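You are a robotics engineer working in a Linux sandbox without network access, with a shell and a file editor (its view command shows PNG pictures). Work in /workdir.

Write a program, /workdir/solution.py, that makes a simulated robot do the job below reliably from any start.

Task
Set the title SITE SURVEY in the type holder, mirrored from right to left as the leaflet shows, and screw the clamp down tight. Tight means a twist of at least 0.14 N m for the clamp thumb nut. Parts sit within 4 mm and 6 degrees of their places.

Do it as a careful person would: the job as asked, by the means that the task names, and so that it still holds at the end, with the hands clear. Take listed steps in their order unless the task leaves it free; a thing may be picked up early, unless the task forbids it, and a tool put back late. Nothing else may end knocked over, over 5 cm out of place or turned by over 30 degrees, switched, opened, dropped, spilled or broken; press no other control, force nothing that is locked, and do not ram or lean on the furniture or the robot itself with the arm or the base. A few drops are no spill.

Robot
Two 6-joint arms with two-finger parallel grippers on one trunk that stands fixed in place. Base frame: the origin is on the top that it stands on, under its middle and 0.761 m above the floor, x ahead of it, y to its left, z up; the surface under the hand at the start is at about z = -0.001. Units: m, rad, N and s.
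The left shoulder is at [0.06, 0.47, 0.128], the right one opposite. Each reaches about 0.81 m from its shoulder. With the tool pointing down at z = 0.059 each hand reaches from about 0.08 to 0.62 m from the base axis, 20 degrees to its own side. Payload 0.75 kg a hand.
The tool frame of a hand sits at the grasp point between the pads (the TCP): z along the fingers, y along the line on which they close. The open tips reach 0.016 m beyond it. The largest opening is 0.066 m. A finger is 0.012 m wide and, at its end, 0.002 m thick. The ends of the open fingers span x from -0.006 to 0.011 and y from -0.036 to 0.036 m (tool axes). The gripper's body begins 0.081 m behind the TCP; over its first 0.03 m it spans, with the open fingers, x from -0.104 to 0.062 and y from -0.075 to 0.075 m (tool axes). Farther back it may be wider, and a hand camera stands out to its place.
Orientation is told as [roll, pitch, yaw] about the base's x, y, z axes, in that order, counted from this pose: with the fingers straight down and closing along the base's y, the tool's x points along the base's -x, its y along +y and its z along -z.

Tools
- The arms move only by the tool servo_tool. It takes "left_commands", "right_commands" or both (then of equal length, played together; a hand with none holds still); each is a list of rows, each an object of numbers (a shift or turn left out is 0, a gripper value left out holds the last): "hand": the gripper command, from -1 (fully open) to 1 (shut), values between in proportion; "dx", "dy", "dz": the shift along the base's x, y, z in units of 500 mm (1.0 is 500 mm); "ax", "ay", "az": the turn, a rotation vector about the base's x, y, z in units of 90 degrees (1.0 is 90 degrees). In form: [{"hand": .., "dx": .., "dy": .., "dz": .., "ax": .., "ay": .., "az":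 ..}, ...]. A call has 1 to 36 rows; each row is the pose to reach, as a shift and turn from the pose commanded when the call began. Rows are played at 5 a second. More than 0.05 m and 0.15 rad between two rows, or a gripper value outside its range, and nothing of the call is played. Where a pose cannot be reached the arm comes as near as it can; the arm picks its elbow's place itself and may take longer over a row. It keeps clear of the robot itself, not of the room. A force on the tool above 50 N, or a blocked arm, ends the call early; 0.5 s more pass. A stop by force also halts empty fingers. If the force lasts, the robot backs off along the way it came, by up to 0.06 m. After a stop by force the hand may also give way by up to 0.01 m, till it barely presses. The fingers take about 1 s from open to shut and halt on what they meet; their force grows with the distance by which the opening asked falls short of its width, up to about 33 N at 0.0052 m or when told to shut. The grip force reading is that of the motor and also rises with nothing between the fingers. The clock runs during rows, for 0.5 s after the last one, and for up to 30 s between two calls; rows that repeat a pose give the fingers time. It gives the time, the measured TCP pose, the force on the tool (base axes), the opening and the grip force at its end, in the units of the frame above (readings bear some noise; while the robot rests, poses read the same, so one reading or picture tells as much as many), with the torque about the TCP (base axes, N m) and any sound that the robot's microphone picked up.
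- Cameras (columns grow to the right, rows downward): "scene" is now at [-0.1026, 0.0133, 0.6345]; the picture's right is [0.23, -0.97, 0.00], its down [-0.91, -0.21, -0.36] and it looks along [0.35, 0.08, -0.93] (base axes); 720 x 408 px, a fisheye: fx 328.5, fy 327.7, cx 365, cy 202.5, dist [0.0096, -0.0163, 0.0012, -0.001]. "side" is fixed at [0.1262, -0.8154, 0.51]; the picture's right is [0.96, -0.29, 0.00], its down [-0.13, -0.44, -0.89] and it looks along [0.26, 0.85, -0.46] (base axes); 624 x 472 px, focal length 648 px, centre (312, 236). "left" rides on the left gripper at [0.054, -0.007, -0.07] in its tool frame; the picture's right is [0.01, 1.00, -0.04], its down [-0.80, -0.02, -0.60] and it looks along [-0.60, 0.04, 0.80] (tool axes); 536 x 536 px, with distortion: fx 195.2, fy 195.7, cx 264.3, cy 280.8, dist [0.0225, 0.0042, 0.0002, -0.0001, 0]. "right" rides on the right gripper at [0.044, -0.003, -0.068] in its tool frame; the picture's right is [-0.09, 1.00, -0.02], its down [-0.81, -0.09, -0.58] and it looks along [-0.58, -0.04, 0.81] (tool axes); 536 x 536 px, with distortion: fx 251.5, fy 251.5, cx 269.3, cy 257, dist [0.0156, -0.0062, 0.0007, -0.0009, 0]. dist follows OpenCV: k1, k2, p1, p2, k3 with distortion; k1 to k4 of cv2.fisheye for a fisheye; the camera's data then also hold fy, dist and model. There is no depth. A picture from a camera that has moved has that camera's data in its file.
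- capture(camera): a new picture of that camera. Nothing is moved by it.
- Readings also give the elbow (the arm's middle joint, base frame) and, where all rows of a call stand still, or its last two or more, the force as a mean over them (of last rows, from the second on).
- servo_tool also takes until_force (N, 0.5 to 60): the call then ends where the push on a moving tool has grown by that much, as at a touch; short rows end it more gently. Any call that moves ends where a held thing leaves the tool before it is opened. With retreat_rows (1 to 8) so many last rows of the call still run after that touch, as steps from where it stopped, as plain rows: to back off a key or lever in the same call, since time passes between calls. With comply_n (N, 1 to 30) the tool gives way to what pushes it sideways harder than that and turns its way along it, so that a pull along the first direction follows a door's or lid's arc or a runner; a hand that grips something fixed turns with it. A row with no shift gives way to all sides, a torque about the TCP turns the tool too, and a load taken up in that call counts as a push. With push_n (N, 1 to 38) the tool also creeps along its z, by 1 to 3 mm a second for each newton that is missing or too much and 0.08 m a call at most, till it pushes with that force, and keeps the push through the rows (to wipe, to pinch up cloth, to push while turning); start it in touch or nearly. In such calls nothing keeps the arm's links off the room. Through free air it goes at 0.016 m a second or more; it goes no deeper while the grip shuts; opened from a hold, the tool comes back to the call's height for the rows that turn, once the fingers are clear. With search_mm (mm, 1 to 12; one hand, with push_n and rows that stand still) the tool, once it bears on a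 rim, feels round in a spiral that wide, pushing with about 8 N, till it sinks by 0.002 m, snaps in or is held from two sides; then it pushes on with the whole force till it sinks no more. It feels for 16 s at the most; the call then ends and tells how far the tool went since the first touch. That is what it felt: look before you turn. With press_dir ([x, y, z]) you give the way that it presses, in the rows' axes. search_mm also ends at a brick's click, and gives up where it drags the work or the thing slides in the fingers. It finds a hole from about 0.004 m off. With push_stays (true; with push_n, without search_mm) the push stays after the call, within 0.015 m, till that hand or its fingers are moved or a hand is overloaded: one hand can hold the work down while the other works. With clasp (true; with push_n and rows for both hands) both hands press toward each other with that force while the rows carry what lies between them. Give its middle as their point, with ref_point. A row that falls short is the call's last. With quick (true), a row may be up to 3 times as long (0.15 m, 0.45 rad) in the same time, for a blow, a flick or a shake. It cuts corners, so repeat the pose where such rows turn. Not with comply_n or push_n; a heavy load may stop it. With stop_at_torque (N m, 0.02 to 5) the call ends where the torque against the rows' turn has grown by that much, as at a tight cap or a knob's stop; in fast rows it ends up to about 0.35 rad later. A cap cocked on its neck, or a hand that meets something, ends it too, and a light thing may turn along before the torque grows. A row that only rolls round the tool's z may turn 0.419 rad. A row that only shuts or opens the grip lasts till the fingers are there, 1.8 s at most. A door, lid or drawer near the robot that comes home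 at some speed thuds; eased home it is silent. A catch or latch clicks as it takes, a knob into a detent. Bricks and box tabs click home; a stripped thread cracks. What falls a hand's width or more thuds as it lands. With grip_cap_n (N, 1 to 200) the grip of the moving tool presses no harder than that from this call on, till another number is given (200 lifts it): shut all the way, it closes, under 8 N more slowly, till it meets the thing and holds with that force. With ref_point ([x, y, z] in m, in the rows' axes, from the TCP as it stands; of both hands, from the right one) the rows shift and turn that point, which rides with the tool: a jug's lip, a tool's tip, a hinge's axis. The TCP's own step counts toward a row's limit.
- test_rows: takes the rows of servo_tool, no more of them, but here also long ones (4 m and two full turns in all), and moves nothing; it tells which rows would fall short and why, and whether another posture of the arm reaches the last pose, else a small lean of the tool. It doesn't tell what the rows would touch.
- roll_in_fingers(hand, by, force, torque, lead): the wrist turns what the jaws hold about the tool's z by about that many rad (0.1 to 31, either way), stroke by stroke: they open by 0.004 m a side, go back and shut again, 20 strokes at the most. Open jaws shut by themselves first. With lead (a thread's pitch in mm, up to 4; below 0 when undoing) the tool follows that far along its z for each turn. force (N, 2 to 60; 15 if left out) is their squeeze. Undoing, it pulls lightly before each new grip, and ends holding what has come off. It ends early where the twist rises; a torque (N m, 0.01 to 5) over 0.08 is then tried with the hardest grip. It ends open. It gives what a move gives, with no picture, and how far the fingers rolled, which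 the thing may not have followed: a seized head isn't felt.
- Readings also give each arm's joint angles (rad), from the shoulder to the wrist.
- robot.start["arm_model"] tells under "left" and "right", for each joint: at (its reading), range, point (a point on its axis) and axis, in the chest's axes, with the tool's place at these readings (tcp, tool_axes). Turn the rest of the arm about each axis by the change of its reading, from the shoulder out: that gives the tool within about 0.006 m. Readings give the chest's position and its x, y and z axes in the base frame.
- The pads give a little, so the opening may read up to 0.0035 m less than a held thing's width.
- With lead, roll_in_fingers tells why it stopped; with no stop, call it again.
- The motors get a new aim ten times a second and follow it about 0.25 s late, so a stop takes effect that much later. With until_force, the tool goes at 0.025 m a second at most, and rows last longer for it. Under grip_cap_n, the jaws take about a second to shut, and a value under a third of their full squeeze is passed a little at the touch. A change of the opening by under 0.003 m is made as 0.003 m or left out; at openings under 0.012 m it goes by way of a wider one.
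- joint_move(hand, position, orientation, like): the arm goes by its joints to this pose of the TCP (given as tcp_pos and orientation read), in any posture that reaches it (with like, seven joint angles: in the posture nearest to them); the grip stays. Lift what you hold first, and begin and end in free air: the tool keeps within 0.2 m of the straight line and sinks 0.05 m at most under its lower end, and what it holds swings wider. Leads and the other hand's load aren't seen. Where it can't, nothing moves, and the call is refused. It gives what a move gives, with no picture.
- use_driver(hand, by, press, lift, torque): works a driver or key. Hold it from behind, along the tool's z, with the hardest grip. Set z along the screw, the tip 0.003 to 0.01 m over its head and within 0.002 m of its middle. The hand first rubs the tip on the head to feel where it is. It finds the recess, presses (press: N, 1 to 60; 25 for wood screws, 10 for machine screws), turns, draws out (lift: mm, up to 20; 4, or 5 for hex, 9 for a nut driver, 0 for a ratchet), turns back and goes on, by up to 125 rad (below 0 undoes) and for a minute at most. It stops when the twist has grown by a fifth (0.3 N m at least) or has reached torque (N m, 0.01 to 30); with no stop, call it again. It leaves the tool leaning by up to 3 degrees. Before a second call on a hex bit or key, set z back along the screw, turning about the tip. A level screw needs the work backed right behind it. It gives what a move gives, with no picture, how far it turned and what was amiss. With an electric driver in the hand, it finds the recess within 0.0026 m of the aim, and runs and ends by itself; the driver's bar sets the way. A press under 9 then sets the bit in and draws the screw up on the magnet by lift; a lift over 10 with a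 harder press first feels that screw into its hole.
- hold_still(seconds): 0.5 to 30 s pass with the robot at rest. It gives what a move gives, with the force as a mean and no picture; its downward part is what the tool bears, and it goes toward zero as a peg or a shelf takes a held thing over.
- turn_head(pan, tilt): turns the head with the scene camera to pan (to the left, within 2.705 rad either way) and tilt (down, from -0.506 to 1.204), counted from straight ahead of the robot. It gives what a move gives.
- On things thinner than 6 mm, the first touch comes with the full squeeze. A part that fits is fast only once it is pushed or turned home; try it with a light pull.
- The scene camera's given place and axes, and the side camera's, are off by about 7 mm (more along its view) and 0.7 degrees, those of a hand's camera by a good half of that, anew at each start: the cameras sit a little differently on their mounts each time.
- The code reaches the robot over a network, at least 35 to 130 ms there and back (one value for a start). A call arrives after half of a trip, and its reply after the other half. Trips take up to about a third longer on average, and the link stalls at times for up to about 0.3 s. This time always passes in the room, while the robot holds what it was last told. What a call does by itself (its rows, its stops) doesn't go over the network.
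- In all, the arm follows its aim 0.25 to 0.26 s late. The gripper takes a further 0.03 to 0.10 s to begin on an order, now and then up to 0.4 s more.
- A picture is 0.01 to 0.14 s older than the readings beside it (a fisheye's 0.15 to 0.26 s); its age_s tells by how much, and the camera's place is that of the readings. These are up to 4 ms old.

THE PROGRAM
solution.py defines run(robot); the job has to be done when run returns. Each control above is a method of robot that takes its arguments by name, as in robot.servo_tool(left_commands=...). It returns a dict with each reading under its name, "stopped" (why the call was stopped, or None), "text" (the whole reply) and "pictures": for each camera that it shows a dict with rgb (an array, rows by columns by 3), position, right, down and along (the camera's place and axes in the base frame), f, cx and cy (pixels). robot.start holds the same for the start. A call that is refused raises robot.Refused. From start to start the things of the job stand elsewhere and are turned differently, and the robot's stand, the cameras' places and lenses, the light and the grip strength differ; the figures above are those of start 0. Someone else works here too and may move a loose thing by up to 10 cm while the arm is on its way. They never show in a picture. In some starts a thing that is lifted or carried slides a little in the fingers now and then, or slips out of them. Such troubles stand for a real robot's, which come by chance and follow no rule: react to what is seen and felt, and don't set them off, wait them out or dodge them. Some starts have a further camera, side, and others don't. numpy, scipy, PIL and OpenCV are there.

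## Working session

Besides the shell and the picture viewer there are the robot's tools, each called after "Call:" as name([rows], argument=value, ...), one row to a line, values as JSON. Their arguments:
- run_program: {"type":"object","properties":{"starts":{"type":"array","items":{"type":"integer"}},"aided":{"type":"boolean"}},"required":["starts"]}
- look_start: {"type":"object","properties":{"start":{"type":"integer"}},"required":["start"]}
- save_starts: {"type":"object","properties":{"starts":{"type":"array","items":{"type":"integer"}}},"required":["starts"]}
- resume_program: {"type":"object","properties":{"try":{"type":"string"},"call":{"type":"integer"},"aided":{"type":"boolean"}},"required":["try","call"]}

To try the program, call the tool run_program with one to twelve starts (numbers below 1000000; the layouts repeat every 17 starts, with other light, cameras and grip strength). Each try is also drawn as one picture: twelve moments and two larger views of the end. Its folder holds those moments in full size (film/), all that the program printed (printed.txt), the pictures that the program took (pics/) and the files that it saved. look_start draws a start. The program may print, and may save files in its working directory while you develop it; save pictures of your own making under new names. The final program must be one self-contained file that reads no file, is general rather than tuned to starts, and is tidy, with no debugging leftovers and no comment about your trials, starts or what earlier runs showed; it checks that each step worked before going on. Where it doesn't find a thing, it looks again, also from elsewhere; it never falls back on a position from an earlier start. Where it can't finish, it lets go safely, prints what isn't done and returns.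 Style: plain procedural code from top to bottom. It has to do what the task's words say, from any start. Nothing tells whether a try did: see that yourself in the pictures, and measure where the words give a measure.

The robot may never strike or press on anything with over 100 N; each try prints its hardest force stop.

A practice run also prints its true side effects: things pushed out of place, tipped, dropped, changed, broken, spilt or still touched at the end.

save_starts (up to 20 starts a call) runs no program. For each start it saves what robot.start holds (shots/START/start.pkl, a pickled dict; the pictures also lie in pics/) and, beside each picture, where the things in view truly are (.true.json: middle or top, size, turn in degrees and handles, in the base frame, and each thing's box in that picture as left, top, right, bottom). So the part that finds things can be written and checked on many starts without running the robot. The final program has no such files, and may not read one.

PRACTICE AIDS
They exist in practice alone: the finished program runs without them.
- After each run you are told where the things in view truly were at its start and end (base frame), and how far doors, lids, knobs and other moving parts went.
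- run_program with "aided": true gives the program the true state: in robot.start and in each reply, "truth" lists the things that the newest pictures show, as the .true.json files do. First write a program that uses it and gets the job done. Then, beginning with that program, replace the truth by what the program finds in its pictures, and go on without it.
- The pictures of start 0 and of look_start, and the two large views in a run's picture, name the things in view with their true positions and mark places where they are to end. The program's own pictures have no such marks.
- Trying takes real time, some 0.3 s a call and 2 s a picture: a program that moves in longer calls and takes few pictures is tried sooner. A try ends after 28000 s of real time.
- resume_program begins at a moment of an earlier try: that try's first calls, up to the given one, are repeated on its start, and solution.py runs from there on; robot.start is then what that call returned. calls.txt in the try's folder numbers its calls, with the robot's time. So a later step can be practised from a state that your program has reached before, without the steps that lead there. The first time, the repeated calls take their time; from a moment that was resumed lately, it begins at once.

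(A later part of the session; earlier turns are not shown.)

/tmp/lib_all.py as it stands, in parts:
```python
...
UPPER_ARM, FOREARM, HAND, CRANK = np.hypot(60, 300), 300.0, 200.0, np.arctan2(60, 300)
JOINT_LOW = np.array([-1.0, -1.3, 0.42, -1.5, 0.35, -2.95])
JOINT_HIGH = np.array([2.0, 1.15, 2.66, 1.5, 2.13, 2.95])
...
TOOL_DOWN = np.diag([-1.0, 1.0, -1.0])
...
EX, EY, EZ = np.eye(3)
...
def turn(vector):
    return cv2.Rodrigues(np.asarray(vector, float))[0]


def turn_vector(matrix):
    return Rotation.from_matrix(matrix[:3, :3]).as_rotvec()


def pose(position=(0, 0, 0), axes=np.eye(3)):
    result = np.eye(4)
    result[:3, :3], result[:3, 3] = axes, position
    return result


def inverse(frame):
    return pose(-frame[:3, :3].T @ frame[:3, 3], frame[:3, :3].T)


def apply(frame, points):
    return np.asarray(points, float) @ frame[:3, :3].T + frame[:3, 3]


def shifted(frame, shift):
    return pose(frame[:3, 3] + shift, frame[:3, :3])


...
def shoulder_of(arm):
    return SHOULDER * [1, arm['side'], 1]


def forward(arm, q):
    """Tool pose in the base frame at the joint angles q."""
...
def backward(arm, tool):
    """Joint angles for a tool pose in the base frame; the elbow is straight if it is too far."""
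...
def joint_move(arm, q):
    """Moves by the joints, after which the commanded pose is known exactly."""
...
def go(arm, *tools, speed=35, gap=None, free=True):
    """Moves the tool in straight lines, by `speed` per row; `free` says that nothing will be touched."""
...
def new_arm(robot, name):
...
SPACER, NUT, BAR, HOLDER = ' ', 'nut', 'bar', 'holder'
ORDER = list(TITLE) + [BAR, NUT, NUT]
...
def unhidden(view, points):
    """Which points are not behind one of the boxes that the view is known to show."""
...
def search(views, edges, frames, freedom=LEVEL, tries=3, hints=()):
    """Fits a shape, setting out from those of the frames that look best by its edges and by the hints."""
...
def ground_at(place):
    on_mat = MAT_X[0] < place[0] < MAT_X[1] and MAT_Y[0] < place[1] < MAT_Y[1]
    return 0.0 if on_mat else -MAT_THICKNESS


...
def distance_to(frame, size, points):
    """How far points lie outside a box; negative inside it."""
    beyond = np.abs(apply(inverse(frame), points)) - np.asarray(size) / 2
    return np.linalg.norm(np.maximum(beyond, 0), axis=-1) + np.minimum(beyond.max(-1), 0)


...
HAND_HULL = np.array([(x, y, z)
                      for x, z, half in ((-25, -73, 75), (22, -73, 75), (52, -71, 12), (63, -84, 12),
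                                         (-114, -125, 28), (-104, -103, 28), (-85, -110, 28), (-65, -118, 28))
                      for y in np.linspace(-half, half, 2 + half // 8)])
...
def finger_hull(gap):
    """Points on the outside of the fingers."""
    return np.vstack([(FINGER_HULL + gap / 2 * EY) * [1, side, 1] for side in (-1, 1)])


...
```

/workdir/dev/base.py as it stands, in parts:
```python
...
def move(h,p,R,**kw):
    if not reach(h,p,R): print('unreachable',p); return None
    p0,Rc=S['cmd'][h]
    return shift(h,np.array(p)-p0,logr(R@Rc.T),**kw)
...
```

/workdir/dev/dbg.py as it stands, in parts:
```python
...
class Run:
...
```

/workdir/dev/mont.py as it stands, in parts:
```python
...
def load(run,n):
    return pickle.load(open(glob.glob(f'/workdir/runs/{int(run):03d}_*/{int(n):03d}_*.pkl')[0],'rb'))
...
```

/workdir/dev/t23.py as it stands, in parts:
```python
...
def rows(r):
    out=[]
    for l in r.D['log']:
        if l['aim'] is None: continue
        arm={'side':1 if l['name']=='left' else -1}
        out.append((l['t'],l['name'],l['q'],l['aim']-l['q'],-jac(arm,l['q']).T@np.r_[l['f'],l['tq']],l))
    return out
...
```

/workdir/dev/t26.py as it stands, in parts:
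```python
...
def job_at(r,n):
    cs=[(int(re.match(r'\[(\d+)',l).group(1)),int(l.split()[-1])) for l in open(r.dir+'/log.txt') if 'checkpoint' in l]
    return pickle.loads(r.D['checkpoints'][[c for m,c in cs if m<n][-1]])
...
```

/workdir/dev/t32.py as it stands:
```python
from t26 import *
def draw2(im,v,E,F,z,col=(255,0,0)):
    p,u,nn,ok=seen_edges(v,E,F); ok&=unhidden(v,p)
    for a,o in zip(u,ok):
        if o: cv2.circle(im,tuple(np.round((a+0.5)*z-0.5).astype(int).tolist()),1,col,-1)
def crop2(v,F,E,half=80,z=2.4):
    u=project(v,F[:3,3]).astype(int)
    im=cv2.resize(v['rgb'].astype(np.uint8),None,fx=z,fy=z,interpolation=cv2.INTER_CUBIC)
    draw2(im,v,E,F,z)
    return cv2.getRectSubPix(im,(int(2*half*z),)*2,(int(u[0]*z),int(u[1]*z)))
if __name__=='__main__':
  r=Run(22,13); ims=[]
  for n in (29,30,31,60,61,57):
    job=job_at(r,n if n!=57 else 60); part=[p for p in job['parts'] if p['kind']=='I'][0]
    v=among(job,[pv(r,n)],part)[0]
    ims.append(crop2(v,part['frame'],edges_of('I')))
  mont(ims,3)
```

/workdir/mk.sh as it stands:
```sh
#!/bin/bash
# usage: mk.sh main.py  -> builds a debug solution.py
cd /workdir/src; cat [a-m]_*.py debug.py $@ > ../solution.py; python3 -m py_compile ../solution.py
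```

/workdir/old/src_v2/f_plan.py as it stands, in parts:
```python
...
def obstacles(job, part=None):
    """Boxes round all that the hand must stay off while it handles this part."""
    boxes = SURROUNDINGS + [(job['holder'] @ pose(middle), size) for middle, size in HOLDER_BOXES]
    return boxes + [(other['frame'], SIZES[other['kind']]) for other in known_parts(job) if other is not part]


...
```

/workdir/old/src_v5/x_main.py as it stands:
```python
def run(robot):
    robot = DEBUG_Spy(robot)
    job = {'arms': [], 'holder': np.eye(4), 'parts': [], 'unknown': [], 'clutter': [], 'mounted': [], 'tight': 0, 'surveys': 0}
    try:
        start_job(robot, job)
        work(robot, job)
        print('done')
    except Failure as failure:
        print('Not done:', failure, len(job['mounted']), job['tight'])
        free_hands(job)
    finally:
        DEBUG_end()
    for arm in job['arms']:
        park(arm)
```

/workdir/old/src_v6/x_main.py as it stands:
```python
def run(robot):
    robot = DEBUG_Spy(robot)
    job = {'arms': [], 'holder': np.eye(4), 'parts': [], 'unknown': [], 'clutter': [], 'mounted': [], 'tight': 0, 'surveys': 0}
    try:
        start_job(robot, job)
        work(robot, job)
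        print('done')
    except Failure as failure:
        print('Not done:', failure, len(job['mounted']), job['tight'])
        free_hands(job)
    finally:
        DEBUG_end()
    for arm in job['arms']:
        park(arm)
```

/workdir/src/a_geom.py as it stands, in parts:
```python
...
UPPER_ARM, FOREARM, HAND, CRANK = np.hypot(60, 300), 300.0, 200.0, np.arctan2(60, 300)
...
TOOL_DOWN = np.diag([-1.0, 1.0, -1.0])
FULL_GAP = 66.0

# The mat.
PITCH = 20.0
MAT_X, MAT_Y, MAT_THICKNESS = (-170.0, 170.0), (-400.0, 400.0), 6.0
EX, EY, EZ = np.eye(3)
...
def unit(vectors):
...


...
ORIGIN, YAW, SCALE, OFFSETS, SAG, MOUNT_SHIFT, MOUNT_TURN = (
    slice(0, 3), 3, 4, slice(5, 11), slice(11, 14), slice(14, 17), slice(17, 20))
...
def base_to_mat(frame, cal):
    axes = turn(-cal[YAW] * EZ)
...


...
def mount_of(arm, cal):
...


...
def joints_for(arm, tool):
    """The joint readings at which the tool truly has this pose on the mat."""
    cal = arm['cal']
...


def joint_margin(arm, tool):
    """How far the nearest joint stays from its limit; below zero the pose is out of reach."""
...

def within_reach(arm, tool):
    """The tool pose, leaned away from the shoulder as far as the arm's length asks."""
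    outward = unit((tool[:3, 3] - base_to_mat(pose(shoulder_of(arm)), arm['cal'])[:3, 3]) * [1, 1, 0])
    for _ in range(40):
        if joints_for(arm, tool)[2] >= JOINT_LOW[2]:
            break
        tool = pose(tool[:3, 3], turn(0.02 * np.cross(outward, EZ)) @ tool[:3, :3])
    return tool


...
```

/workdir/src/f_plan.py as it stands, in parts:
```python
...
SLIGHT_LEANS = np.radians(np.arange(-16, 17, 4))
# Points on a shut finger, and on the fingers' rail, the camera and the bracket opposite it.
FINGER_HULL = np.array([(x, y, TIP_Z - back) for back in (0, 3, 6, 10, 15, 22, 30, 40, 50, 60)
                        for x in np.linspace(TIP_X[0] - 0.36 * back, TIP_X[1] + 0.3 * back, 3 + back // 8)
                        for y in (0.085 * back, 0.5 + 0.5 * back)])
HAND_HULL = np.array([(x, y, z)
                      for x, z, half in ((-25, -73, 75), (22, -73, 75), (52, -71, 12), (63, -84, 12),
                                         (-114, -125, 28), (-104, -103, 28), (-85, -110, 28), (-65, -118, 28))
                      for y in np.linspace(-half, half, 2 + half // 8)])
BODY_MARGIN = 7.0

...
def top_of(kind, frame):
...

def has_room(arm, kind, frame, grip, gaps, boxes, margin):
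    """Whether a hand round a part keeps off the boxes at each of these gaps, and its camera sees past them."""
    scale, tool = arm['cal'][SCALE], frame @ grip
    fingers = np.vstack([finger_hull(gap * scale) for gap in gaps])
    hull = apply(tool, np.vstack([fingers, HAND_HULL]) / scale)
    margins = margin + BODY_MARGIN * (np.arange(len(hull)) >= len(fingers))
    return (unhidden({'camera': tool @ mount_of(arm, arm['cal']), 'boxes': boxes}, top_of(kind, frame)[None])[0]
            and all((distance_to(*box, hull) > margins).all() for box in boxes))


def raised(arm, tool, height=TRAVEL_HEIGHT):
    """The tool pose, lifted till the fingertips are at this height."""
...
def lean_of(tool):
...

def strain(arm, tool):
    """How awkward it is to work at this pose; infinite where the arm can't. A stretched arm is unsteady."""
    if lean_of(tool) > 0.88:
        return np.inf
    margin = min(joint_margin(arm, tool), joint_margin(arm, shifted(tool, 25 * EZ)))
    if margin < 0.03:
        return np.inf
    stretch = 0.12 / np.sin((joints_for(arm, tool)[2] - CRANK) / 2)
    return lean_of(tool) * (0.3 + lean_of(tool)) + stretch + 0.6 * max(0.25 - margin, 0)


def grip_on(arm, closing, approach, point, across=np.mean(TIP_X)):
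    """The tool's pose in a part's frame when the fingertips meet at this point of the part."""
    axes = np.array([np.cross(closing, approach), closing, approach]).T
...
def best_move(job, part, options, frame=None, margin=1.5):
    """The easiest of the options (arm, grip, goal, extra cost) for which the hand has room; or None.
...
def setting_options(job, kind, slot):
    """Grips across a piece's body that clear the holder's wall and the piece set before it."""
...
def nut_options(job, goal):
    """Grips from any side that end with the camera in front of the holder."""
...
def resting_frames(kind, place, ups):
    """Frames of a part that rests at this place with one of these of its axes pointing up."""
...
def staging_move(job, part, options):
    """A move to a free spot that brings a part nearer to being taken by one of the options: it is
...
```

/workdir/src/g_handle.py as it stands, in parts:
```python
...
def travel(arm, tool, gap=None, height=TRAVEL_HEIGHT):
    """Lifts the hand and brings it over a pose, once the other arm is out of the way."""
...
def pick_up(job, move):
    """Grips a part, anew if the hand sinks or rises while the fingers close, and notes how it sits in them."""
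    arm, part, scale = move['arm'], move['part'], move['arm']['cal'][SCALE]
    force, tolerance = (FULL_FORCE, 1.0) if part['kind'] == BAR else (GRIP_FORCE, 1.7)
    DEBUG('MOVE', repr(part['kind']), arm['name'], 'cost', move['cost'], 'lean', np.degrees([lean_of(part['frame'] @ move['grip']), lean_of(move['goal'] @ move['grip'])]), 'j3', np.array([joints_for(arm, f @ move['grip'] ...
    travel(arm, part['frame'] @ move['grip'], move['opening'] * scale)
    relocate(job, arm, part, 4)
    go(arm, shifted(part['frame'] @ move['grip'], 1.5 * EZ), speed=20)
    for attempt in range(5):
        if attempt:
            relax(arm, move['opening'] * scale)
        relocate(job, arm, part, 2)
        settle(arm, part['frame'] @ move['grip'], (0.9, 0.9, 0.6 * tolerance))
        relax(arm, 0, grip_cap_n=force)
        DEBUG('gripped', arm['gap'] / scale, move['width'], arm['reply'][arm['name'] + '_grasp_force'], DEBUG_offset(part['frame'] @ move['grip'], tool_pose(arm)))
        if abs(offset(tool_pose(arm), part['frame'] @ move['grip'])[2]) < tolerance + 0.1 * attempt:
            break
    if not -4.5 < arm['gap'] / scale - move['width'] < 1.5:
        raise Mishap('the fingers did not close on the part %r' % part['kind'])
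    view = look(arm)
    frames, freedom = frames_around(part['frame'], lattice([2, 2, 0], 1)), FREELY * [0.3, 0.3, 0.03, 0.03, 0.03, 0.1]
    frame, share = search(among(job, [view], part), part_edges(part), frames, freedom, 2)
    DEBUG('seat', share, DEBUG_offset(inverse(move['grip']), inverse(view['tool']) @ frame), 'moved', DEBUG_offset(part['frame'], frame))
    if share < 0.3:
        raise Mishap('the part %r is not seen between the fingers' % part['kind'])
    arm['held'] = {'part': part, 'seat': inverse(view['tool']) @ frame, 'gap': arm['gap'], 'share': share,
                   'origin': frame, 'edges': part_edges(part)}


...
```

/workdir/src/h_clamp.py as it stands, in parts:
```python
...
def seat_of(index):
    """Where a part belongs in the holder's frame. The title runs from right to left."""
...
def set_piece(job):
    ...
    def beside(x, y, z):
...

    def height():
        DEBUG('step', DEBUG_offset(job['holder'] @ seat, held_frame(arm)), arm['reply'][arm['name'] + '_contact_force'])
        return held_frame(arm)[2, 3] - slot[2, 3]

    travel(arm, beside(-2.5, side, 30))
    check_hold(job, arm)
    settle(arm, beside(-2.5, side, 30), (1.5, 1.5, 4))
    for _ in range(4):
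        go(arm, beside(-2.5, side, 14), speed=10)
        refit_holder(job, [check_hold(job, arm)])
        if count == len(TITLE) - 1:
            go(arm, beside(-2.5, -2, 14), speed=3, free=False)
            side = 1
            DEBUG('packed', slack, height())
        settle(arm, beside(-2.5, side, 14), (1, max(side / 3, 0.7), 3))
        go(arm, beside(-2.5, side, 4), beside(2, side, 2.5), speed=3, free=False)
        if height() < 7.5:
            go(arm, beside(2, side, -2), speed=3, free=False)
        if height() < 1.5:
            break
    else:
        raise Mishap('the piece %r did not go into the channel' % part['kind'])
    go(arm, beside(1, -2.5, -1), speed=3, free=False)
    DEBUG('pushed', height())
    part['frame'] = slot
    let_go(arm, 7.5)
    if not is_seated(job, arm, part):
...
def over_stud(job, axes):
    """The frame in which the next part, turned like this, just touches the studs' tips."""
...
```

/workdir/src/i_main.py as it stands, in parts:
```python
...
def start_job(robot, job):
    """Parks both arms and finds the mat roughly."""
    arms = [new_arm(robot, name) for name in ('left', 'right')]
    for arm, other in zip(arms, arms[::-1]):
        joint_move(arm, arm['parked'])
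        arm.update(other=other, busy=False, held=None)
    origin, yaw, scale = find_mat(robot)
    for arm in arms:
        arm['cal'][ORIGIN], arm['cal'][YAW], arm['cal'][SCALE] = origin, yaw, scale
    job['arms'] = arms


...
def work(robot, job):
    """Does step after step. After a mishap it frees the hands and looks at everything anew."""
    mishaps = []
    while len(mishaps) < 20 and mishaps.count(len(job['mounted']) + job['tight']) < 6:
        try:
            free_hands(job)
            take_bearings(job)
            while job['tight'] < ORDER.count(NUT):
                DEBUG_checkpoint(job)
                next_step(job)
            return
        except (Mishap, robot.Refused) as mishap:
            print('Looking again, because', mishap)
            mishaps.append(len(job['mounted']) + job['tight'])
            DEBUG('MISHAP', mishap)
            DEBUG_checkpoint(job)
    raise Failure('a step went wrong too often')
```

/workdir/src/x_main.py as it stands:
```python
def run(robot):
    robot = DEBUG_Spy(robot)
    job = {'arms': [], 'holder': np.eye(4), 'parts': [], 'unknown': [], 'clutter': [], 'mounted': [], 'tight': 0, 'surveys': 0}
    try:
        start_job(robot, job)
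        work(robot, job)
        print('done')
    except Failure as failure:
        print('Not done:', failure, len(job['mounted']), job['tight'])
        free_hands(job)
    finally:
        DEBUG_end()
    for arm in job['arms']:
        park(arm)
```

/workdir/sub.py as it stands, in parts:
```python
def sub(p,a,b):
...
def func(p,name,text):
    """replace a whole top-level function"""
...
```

```bash
cd /workdir && cat > src/x_mast.py <<'EOF'
def run(robot):
    import re
    arms = [new_arm(robot, name) for name in ('left', 'right')]
    for arm in arms: joint_move(arm, arm['parked'])
    rng = np.random.default_rng(0); out = []
    for arm in arms:
        home = backward(arm, pose([330, 100 * arm['side'], 120], TOOL_DOWN))
        for k in range(70):
            for _ in range(1000):
                lean, d, yaw = rng.uniform(0, 0.9), rng.uniform(-np.pi, np.pi), rng.uniform(-np.pi, np.pi)
                axes = turn(lean * np.array([np.cos(d), np.sin(d), 0])) @ turn(yaw * EZ) @ TOOL_DOWN
                y, z = arm['side'] * rng.uniform(-220, 120), rng.uniform(20, 90)
                tools = [pose([x, y, z], axes) for x in np.arange(300, 10, -8)[:36]]
                qs = np.array([backward(arm, t) for t in tools])
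                if (qs > JOINT_LOW).all() and (qs < JOINT_HIGH).all(): break
            try:
                joint_move(arm, backward(arm, shifted(tools[0], 60 * EZ)))
            except robot.Refused as e:
                continue
            start = forward(arm, arm['aim']); rows = []
            for tool in tools:
                values = np.r_[(tool[:3, 3] - start[:3, 3]) / 500, turn_vector(tool @ inverse(start)) / (np.pi / 2)]
                rows.append(dict(zip(('dx', 'dy', 'dz', 'ax', 'ay', 'az'), values.tolist())))
            text = robot.test_rows(**{arm['name'] + '_commands': rows})['text']
            out.append((arm['side'], tools, qs, text))
        joint_move(arm, home); joint_move(arm, arm['parked'])
    pickle.dump(out, open('mast.pkl', 'wb'))
EOF
./mk.sh x_mast.py; python3 - <<'EOF'
import glob,re
n=0
for d in sorted(glob.glob('runs/0[23][0-9]_start*')):
    if int(d[5:8])<22: continue
    try: L=[l for l in open(d+'/log.txt') if ' grid' not in l and 'refit' not in l]
    except: continue
    cur=None;prev=''
    for l in L:
        if 'MOVE' in l: cur=[re.search(r"MOVE '(.*?)'",l).group(1)]; att=[]; true=''
        if '] hold' in l and 'TRUE' in l and not('] step' in prev): true=re.sub(' +',' ',l.split('TRUE')[1].strip())
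        if cur and '] step' in prev and ('] hold' in l or 'did not go into' in l):
            v=re.findall(r'\[([-\d. e]+)\]',prev)[1].split(); att.append('(%s)'%','.join(v[:3]))
        if cur and ('pushed' in l or 'did not go into' in l):
            n+=1
            if att: print(d[5:],cur,' '.join(att),'OK %s'%l.split()[-1] if 'pushed' in l else 'FAIL',true)
        prev=l
print(n)
EOF
```

```text
022_start0 ['T'] (0.,2.4,2.5) OK 0.142 t [0.4 0.1 0.1] yaw 0 tilt 1
022_start22 ['S'] (0.1,5.4,2.5) (0.,5.3,1.6) OK 1.167 s [-0.4 0.5 0.3] yaw 179 tilt 0
027_start5 [' '] (-0.4,2.6,1.9) (-0.2,2.6,1.7) OK 1.524 word spacer [ 0.3 0.6 -0.7] yaw 0 tilt 2
027_start8 ['E'] (-0.3,3.8,2.4) (-0.2,3.6,2.2) (-0.2,3.4,2.4) (-0.3,2.,2.) FAIL e [ 0.8 1.7 -1.5] yaw 0 tilt 5
035_start15 ['T'] (-0.7,6.7,2.) (-0.8,5.2,1.9) (-0.6,7.7,2.1) (-0.3,6.,1.7) FAIL t [ 0.2 1.6 -1. ] yaw -1 tilt 3
035_start9 ['R'] (0.1,5.8,2.7) OK 0.637 r [-0.4 0.3 0.8] yaw 0 tilt 0
036_start2 ['I'] (0.2,5.7,1.9) (0.1,5.5,2.1) (0.1,5.2,2.) (0.4,5.6,1.8) FAIL i [-0.9 -0. -1.5] yaw 0 tilt 1
036_start3 ['S'] (-0.2,6.2,2.5) OK 0.178 s [-0.7 -0.4 0.5] yaw 180 tilt 0
037_start105 ['Y'] (0.1,0.1,2.) (0.2,0.1,1.9) (0.2,0.2,1.7) (0.2,1.1,1.5) FAIL 
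037_start109 ['S'] (-0.3,6.3,2.7) (-0.1,6.2,1.7) OK 1.156 
037_start113 ['I'] (-0.3,2.4,1.5) OK 1.132 
039_start121 ['S'] (0.4,5.1,2.7) (0.6,5.9,2.4) (0.7,5.1,2.2) (0.5,5.1,2.2) FAIL s [-0.8 -0.1 -1.9] yaw 179 tilt 2
039_start121 ['I'] (0.5,4.3,1.6) OK 1.943 i [-0.3 -0.7 -1.4] yaw 0 tilt 1
039_start121 ['T'] (0.3,6.8,1.5) OK 1.233 t [-0.5 -0.5 -1.3] yaw 0 tilt 1
510
```

Call:
run_program(starts=[0], aided=true)

```text
start 0: the program ran to its end; ended at 331 s after 284 calls; force stops 0; side effects: none; picture: runs/040_start0/film.png
truly, at the start (base frame, m): brass s letter middle [0.383, -0.282, 0.016], turned 154.0 degrees; brass i letter middle [0.362, 0.159, 0.016], turned 36.0 degrees; brass t letter middle [0.437, 0.267, 0.016], turned 73.0 degrees; brass e letter middle [0.226, 0.098, 0.016], turned -64.0 degrees; word spacer middle [0.221, 0.199, 0.014], turned 101.0 degrees; brass s letter middle [0.261, -0.182, 0.016], turned -6.0 degrees; brass u letter middle [0.317, -0.001, 0.016], turned 112.0 degrees; brass r letter middle [0.494, -0.171, 0.016], turned -120.0 degrees; brass v letter middle [0.233, 0.249, 0.016], turned -53.0 degrees; brass e letter middle [0.442, -0.14, 0.016], turned -171.0 degrees; brass y letter middle [0.342, 0.238, 0.016], turned -144.0 degrees; type clamp bar middle [0.269, 0.012, 0.015], turned 91.0 degrees; clamp thumb nut middle [0.271, 0.282, 0.015], turned 47.0 degrees; clamp thumb nut middle [0.458, -0.309, 0.015], turned -178.0 degrees; type holder middle [0.429, 0.025, 0.019], turned -87.0 degrees; type job board middle [0.381, 0.023, 0.005], turned -87.0 degrees
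truly, at the end (base frame, m): brass s letter middle [0.383, -0.282, 0.016], turned 154.0 degrees; brass i letter middle [0.362, 0.159, 0.016], turned 36.0 degrees; brass t letter middle [0.437, 0.267, 0.016], turned 73.0 degrees; brass e letter middle [0.226, 0.098, 0.016], turned -64.0 degrees; word spacer middle [0.221, 0.199, 0.014], turned 101.0 degrees; brass s letter middle [0.261, -0.182, 0.016], turned -6.0 degrees; brass u letter middle [0.315, -0.087, 0.016], turned 113.0 degrees; brass r letter middle [0.494, -0.171, 0.016], turned -120.0 degrees; brass v letter middle [0.233, 0.249, 0.016], turned -53.0 degrees; brass e letter middle [0.442, -0.14, 0.016], turned -171.0 degrees; brass y letter middle [0.342, 0.238, 0.016], turned -144.0 degrees; type clamp bar middle [0.277, 0.008, 0.015], turned 75.0 degrees; clamp thumb nut middle [0.271, 0.282, 0.015], turned 47.0 degrees; clamp thumb nut middle [0.458, -0.309, 0.015], turned -178.0 degrees; appendix page stack edge middle [0.308, 0.522, 0.0], turned to 0.0 degrees (shut 0.0, open 40.0); summary sheet middle [0.356, -0.534, -0.001], its own corners [[0.259, -0.681, -0.001], [0.474, -0.666, -0.001], [0.454, -0.387, -0.001], [0.239, -0.403, -0.001]], 100% lying open
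truly, parts that move: appendix page stack edge turns from 0 (shut) to 40 (open) degrees: 0 at the start, 0 to 0 on the way, 0 at the end; appendix page stack middle turns from 0 (shut) to 40 (open) degrees: -0 at the start, -0 to -0 on the way, -0 at the end
```

```bash
cd /workdir/dev && cat > t71.py <<'EOF'
from t32 import *
out=pickle.load(open('/workdir/runs/040_start0/mast.pkl','rb'))
print(len(out))
for o in out[:4]: print(o[3][:420].replace('\n',' / '))
EOF
python3 t71.py
```

```text
138
left hand would fall short: row 28, 29, 30, 31, 32, 33, 34, 35, 36 (row 28: the arm would meet the robot's body; short by 0.005 m and 0.0 rad; no clear posture reaches the last pose from here)
left hand would fall short: row 34, 35, 36 (row 34: the arm would meet the robot's body; short by 0.012 m and 0.0 rad; no clear posture reaches the last pose from here)
left hand would fall short: row 26, 27, 28, 29, 30, 31, 32, 33, 34, 35, 36 (row 26: the arm would meet the robot's body; short by 0.007 m and 0.0 rad; no clear posture reaches the last pose from here)
left hand would fall short: row 31, 32, 33, 34, 35, 36 (row 31: the arm would meet the robot's body; short by 0.007 m and 0.0 rad; no clear posture reaches the last pose from here; it does with the tool turned by [-0.262, -0.017, -0.017] rad about the base axes)
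```

```bash
cd /workdir/dev && cat > t71.py <<'EOF'
from t32 import *
from scipy.optimize import least_squares
out=pickle.load(open('/workdir/runs/040_start0/mast.pkl','rb'))
B=[];free=[]
for side,tools,qs,text in out:
    m=re.search(r"\(row (\d+): (.*?); short by ([\d.]+)",text)
    if not m: free.append((side,tools[-1])); continue
    if 'body' not in m.group(2): print(text[:200]); continue
    i=int(m.group(1))-1
    B.append((side,shifted(tools[i],min(1000*float(m.group(3)),8)*EX)))
print(len(B),len(free),'x limit',np.percentile([t[0,3] for s,t in B],[0,25,50,75,90,100]))
def parts(side,tool,cx):
    arm={'side':side}; q=backward(arm,tool); wrist=tool[:3,3]-HAND*tool[:3,2]
    c=np.array([cx,0])
    line=np.linspace(shoulder_of(arm),wrist,30)
    return (np.linalg.norm(line[:,:2]-c,axis=1).min(), np.linalg.norm(apply(tool,HAND_HULL)[:,:2]-c,axis=1).min(), np.linalg.norm(apply(tool,finger_hull(66))[:,:2]-c,axis=1).min())
def res(p): return np.array([min(np.array(parts(s,t,p[0]))-p[1:]) for s,t in B])
r=least_squares(res,[-50,100,60,60],loss='soft_l1',f_scale=5); print(r.x, np.percentile(r.fun,[0,5,25,50,75,95,100]))
P=np.array([parts(s,t,r.x[0]) for s,t in B]); print(np.bincount((P-r.x[1:]).argmin(1)))
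for i in np.argsort(-r.fun)[:8]: print(B[i][0],B[i][1][:3,3],B[i][1][:3,2],B[i][1][:3,0],P[i])
print('free',sorted(round(min(np.array(parts(s,t,r.x[0]))-r.x[1:])) for s,t in free)[:10])
T=pose([195.2,-59.5,50],Rotation.from_euler('xyz',[0.101,0.792,2.833]).as_matrix()@TOOL_DOWN); print('121',np.array(parts(1,T,r.x[0]))-r.x[1:])
EOF
python3 t71.py
```

```text
112 26 x limit [ 27.    60.    84.   107.25 138.8  180.  ]
[36.92 13.36  9.96  7.42] [-9.85 -6.42 -4.77 -0.43  3.99 16.07 30.24]
[20 62 30]
-1 [ 128.   -104.36   34.58] [ 0.61 -0.29 -0.74] [ 0.43  0.9  -0.01] [55.16 40.2  57.65]
1 [27.   68.31 38.07] [-0.71 -0.32 -0.63] [ 0.4   0.56 -0.73] [186.44  43.73  34.65]
-1 [ 127.   -110.03   66.69] [ 0.59 -0.44 -0.68] [0.74 0.62 0.24] [36.13 42.54 66.11]
-1 [ 83.   -41.07  21.23] [-0.28 -0.01 -0.96] [-0.22  0.98  0.05] [108.66  32.49  28.15]
1 [36.   66.05 24.67] [-0.19 -0.4  -0.9 ] [ 0.88  0.33 -0.34] [151.13  32.95  26.53]
1 [76.   89.08 48.24] [ 0.14 -0.13 -0.98] [0.7  0.71 0.01] [115.63  28.9   67.73]
-1 [ 32.   -76.65  87.22] [-0.01  0.01 -1.  ] [ 0.82  0.57 -0.  ] [78.64 26.01 21.13]
1 [152.     7.82  70.02] [ 0.7  -0.01 -0.71] [0.46 0.78 0.43] [26.85 26.82 49.1 ]
free [-9, -5, -4, -3, -3, 2, 11, 13, 13, 18]
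121 [ 16.24  -5.96 118.43]
```

```bash
cd /workdir/dev && cat >> t71.py <<'EOF'
H=np.vstack([HAND_HULL,-HAND*EZ,0*EZ])
d=np.array([np.linalg.norm(apply(t,H)[:,:2],axis=1).min() for s,t in B]); print('R',np.percentile(d,[0,10,50,90,95,100]), np.linalg.norm(apply(T,H)[:,:2],axis=1).min())
EOF
python3 t71.py | tail -1; cat t64.py
```

```text
R [ 2.75  7.18 23.   45.   53.92 95.37] 34.476306116809745
from t60 import *
import dbg
def one(a):
    s,kind,up,seed=a; rng=np.random.default_rng(seed)
    r=Run(34,s); job=job_at(r,130); c=ORDER.index(kind) if rng.random()<0.5 else len(ORDER)-1-ORDER[::-1].index(kind)
    job['mounted']=[seat_of(i) for i in range(c)]
    left=ORDER[c+1:]+list('AL'); parts=[]
    for p in job['parts']:
        if p['kind'] in left: left.remove(p['kind']); parts.append(p)
    job['parts']=parts
    while True:
        place=np.r_[rng.uniform(-205,-160) if rng.random()<0.6 else rng.uniform(-205,125),rng.uniform(-350,350),0]
        if all(distance_to(*b,place+10*EZ)>26 for b in obstacles(job)[2:]) and (place[0]<-40 or abs(place[1])>110): break
    F=resting_frames(kind,place,[up])[0]; F=pose(F[:3,3]+ground_at(place)*EZ,turn(rng.uniform(0,6.3)*EZ)@F[:3,:3])
    part={'kind':kind,'frame':F}; job['parts'].append(part)
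    opts=nut_options(job,over_stud(job,np.eye(3))) if kind==NUT else setting_options(job,kind,job['holder']@seat_of(c))
    t=time.time(); hist=[]
    for i in range(7):
        if best_move(job,part,opts): hist.append('OK'); break
        m=staging_move(job,part,opts)
        if not m: hist.append('NONE'); break
        hist.append('%d/%d'%tuple(np.degrees([lean_of(part['frame']@m['grip']),lean_of(m['goal']@m['grip'])]).round()))
        part['frame']=pose(m['goal'][:3,3]+rng.normal(0,0.7,3)*[1,1,0],turn(rng.normal(0,0.02)*EZ)@m['goal'][:3,:3])
    return '%d %r#%d up %s at %s: %s (%d s)'%(s,kind,c,(up+0).astype(int),place[:2].astype(int),' '.join(hist),time.time()-t)
if __name__=='__main__':
    jobs=[]; k=int(sys.argv[1])
    for kind in list('SITE URVY')+[NUT]:
        for up in (EZ,EX,-EX,EY,-EY,-EZ):
            k+=1; jobs.append(((0,1,4,9,10,15,0)[k%7],kind,up,k))
    with mp.Pool(2) as P:
        for x in P.imap(one,jobs): print(x,flush=True)
```

```bash
cd /workdir && python3 - <<'EOF'
from sub import *
sub('f_plan.py','''# Points on a shut finger, and on the fingers' rail, the camera and the bracket opposite it.
''','''# Points on a shut finger.
''')
hull='''HAND_HULL = np.array([(x, y, z)
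                      for x, z, half in ((-25, -73, 75), (22, -73, 75), (52, -71, 12), (63, -84, 12),
                                         (-114, -125, 28), (-104, -103, 28), (-85, -110, 28), (-65, -118, 28))
                      for y in np.linspace(-half, half, 2 + half // 8)])
'''
sub('f_plan.py',hull,'')
sub('a_geom.py','''FULL_GAP = 66.0
''','''FULL_GAP = 66.0
MAST = np.array([37.0, 0.0])
# Points on the fingers' rail, the hand's camera and the bracket opposite it.
'''+hull)
func('a_geom.py','within_reach','''
def mast_distance(arm, tool):
    """How far the hand and the arm stay from the mast that carries the head."""
    hand = forward(arm, joints_for(arm, tool))
    points = np.vstack([apply(hand, HAND_HULL), np.linspace(shoulder_of(arm), apply(hand, -HAND * EZ), 20)])
    return np.linalg.norm(points[:, :2] - MAST, axis=1).min()


def within_reach(arm, tool):
    """The tool pose, leaned as far as the arm's length and the mast ask."""
    outward = unit((tool[:3, 3] - base_to_mat(pose(shoulder_of(arm)), arm['cal'])[:3, 3]) * [1, 1, 0])
    for _ in range(40):
        too_far = joints_for(arm, tool)[2] < JOINT_LOW[2]
        if not too_far and mast_distance(arm, tool) > 30:
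            break
        tool = pose(tool[:3, 3], turn(0.02 * np.cross(outward if too_far else -EX, EZ)) @ tool[:3, :3])
    return tool
''')
func('f_plan.py','has_room','''
def has_room(arm, kind, frame, grip, gaps, boxes, margin):
    """Whether a hand round a part keeps off the boxes at each of these gaps, and its camera sees past them."""
    scale, tool = arm['cal'][SCALE], frame @ grip
    fingers = np.vstack([finger_hull(gap * scale) for gap in gaps])
    hull = apply(tool, np.vstack([fingers, HAND_HULL]) / scale)
    margins = margin + BODY_MARGIN * (np.arange(len(hull)) >= len(fingers))
    return (mast_distance(arm, tool) > 48
            and unhidden({'camera': tool @ mount_of(arm, arm['cal']), 'boxes': boxes}, top_of(kind, frame)[None])[0]
            and all((distance_to(*box, hull) > margins).all() for box in boxes))
''')
func('f_plan.py','strain','''
def strain(arm, tool):
    """How awkward it is to work at this pose; infinite where the arm can't, or where its grip has
    failed twice. A stretched arm is unsteady."""
    if lean_of(tool) > 0.88:
        return np.inf
    margin = min(joint_margin(arm, tool), joint_margin(arm, shifted(tool, 25 * EZ)))
    failures = sum(np.abs((tool - other) * [25, 25, 25, 1]).max() < 8 for other in arm['failed_grips'])
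    if margin < 0.03 or failures > 1:
        return np.inf
    stretch = 0.12 / np.sin((joints_for(arm, tool)[2] - CRANK) / 2)
    return lean_of(tool) * (0.3 + lean_of(tool)) + stretch + 0.6 * max(0.25 - margin, 0) + 0.3 * failures
''')
sub('i_main.py',"busy=False, held=None)","busy=False, held=None, failed_grips=[])")
sub('g_handle.py','''    """Grips a part, anew if the hand sinks or rises while the fingers close, and notes how it sits in them."""
''','''    """Grips a part, anew if the hand sinks or rises while the fingers close, and notes how it sits in
    them. Till then the grip counts as failed."""
''')
sub('g_handle.py','''    travel(arm, part['frame'] @ move['grip'], move['opening'] * scale)
''','''    arm['failed_grips'].append(part['frame'] @ move['grip'])
    travel(arm, part['frame'] @ move['grip'], move['opening'] * scale)
''')
sub('g_handle.py','''    arm['held'] = {'part': part,''','''    arm['failed_grips'].pop()
    arm['held'] = {'part': part,''')
sub('h_clamp.py','''    for _ in range(4):
        go(arm, beside(-2.5, side, 14), speed=10)''','''    for low_enough in (1.5, 1.5, 2.0, 2.6):
        go(arm, beside(-2.5, side, 14), speed=10)''')
sub('h_clamp.py',"        if height() < 1.5:","        if height() < low_enough:")
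sub('i_main.py',"len(mishaps) < 20 and mishaps.count(len(job['mounted']) + job['tight']) < 6","len(mishaps) < 24 and mishaps.count(len(job['mounted']) + job['tight']) < 8")
EOF
cd dev; grep -n "def job_at" -A8 t*.py | head -14
cat > t72.py <<'EOF'
from t60 import *
import dbg
def plan(job,part,c):
    kind=part['kind']
    opts=nut_options(job,over_stud(job,np.eye(3))) if kind==NUT else setting_options(job,kind,job['holder']@seat_of(c))
    t=time.time(); hist=[]; rng=np.random.default_rng(0)
    for i in range(7):
        if best_move(job,part,opts): hist.append('OK'); break
        m=staging_move(job,part,opts)
        if not m: hist.append('NONE'); break
        hist.append(m['arm']['name'][0]+'%d/%d'%tuple(np.degrees([lean_of(part['frame']@m['grip']),lean_of(m['goal']@m['grip'])]).round()))
        part['frame']=pose(m['goal'][:3,3]+rng.normal(0,0.7,3)*[1,1,0],turn(rng.normal(0,0.02)*EZ)@m['goal'][:3,:3])
    return ' '.join(hist)+' (%d s)'%(time.time()-t)
def load(run,s,n):
    job=job_at(Run(run,s),n)
    for a in job['arms']: a.setdefault('failed_grips',[])
    return job
def one(a):
    s,kind,up,seed=a; rng=np.random.default_rng(seed)
    job=load(*s,50); c=ORDER.index(kind)
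    job['mounted']=[seat_of(i) for i in range(c)]
    left=ORDER[c+1:]+list('AL'); parts=[]
    for p in job['parts']:
        if p['kind'] in left: left.remove(p['kind']); parts.append(p)
    job['parts']=parts; cal=job['arms'][0]['cal']
    while True:
        b=np.r_[rng.uniform(145,230),rng.uniform(-110,110),0]; place=base_to_mat(pose(b),cal)[:3,3]*[1,1,0]
        if all(distance_to(*b,place+10*EZ)>26 for b in obstacles(job)[2:]) and abs(place[0]+176)>12: break
    F=resting_frames(kind,place,[up])[0]; F=pose(F[:3,3]+ground_at(place)*EZ,turn(rng.uniform(0,6.3)*EZ)@F[:3,:3])
    part={'kind':kind,'frame':F}; job['parts'].append(part)
    return '%r up %s at %s: %s'%(kind,(up+0).astype(int),b[:2].astype(int),plan(job,part,c))
if __name__=='__main__':
    job=load(39,121,155); part=[p for p in job['parts'] if p['kind']=='U'][0]; print('121',plan(job,part,6))
    jobs=[]; k=0
    for kind in list('ITU Y')+[NUT]:
        for up in (EZ,EX,-EX,EY,-EY):
            k+=1; jobs.append((((39,114),(37,103),(37,109))[k%3],kind,up,k))
    with mp.Pool(2) as P:
        for x in P.imap(one,jobs): print(x,flush=True)
EOF
python3 t72.py
```

```text
t26.py:4:def job_at(r,n):
t26.py-5-    cs=[(int(re.match(r'\[(\d+)',l).group(1)),int(l.split()[-1])) for l in open(r.dir+'/log.txt') if 'checkpoint' in l]
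t26.py-6-    return pickle.loads(r.D['checkpoints'][[c for m,c in cs if m<n][-1]])
t26.py-7-def tru(r,n,F):
t26.py-8-    DBG['truth']=r.D['truths'][n]; DBG.pop('board',None)
t26.py-9-    for m in r.D['truths']:
t26.py-10-        for t in r.D['truths'][m]:
t26.py-11-            if t['name']=='type job board' and (m<=n or 'board' not in DBG): DBG['board']=t['centre']
t26.py-12-    return DEBUG_truth(r.views[n]['arm'],F)
121 l41/50 OK (0 s)
'I' up [0 0 1] at [157  98]: OK (0 s)
'I' up [1 0 0] at [167 -44]: l40/50 OK (0 s)
'I' up [-1  0  0] at [152 -57]: l40/50 OK (0 s)
'I' up [0 1 0] at [227 -92]: r40/50 OK (0 s)
'I' up [ 0 -1  0] at [149 -25]: r45/45 OK (0 s)
'T' up [0 0 1] at [190 -34]: OK (0 s)
'T' up [1 0 0] at [198  87]: l40/50 OK (0 s)
'T' up [-1  0  0] at [154  -4]: r0/0 r40/50 OK (1 s)
'T' up [0 1 0] at [205  91]: r50/40 OK (0 s)
'T' up [ 0 -1  0] at [203  75]: l0/0 r40/50 OK (1 s)
'U' up [0 0 1] at [155   0]: OK (0 s)
'U' up [1 0 0] at [221  78]: l0/0 l45/45 OK (1 s)
'U' up [-1  0  0] at [151  98]: r45/45 OK (0 s)
'U' up [0 1 0] at [208 -96]: r0/0 r40/50 OK (1 s)
'U' up [ 0 -1  0] at [203  69]: r45/45 OK (0 s)
' ' up [0 0 1] at [152 -33]: OK (0 s)
' ' up [1 0 0] at [216 -74]: r45/45 OK (0 s)
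' ' up [-1  0  0] at [185 -83]: r45/45 OK (0 s)
' ' up [0 1 0] at [168 -96]: r45/45 OK (0 s)
' ' up [ 0 -1  0] at [168  -8]: r0/0 r45/45 OK (1 s)
'Y' up [0 0 1] at [198 105]: OK (0 s)
'Y' up [1 0 0] at [176 -66]: r50/40 OK (0 s)
'Y' up [-1  0  0] at [155 -84]: r45/45 OK (0 s)
'Y' up [0 1 0] at [208  70]: l40/50 OK (0 s)
'Y' up [ 0 -1  0] at [ 158 -109]: r0/0 l45/45 OK (0 s)
'nut' up [0 0 1] at [150  46]: OK (0 s)
'nut' up [1 0 0] at [224  63]: l48/50 OK (0 s)
'nut' up [-1  0  0] at [217  84]: l40/50 OK (0 s)
'nut' up [0 1 0] at [149   1]: r0/0 r48/50 OK (2 s)
'nut' up [ 0 -1  0] at [211  80]: r40/50 OK (0 s)
```

```bash
cd /workdir && python3 final.py /tmp/f.py && awk 'length>120' /tmp/f.py; ./mk.sh x_main.py && echo ok
```

```text
1895 lines; over 125: []
ok
```

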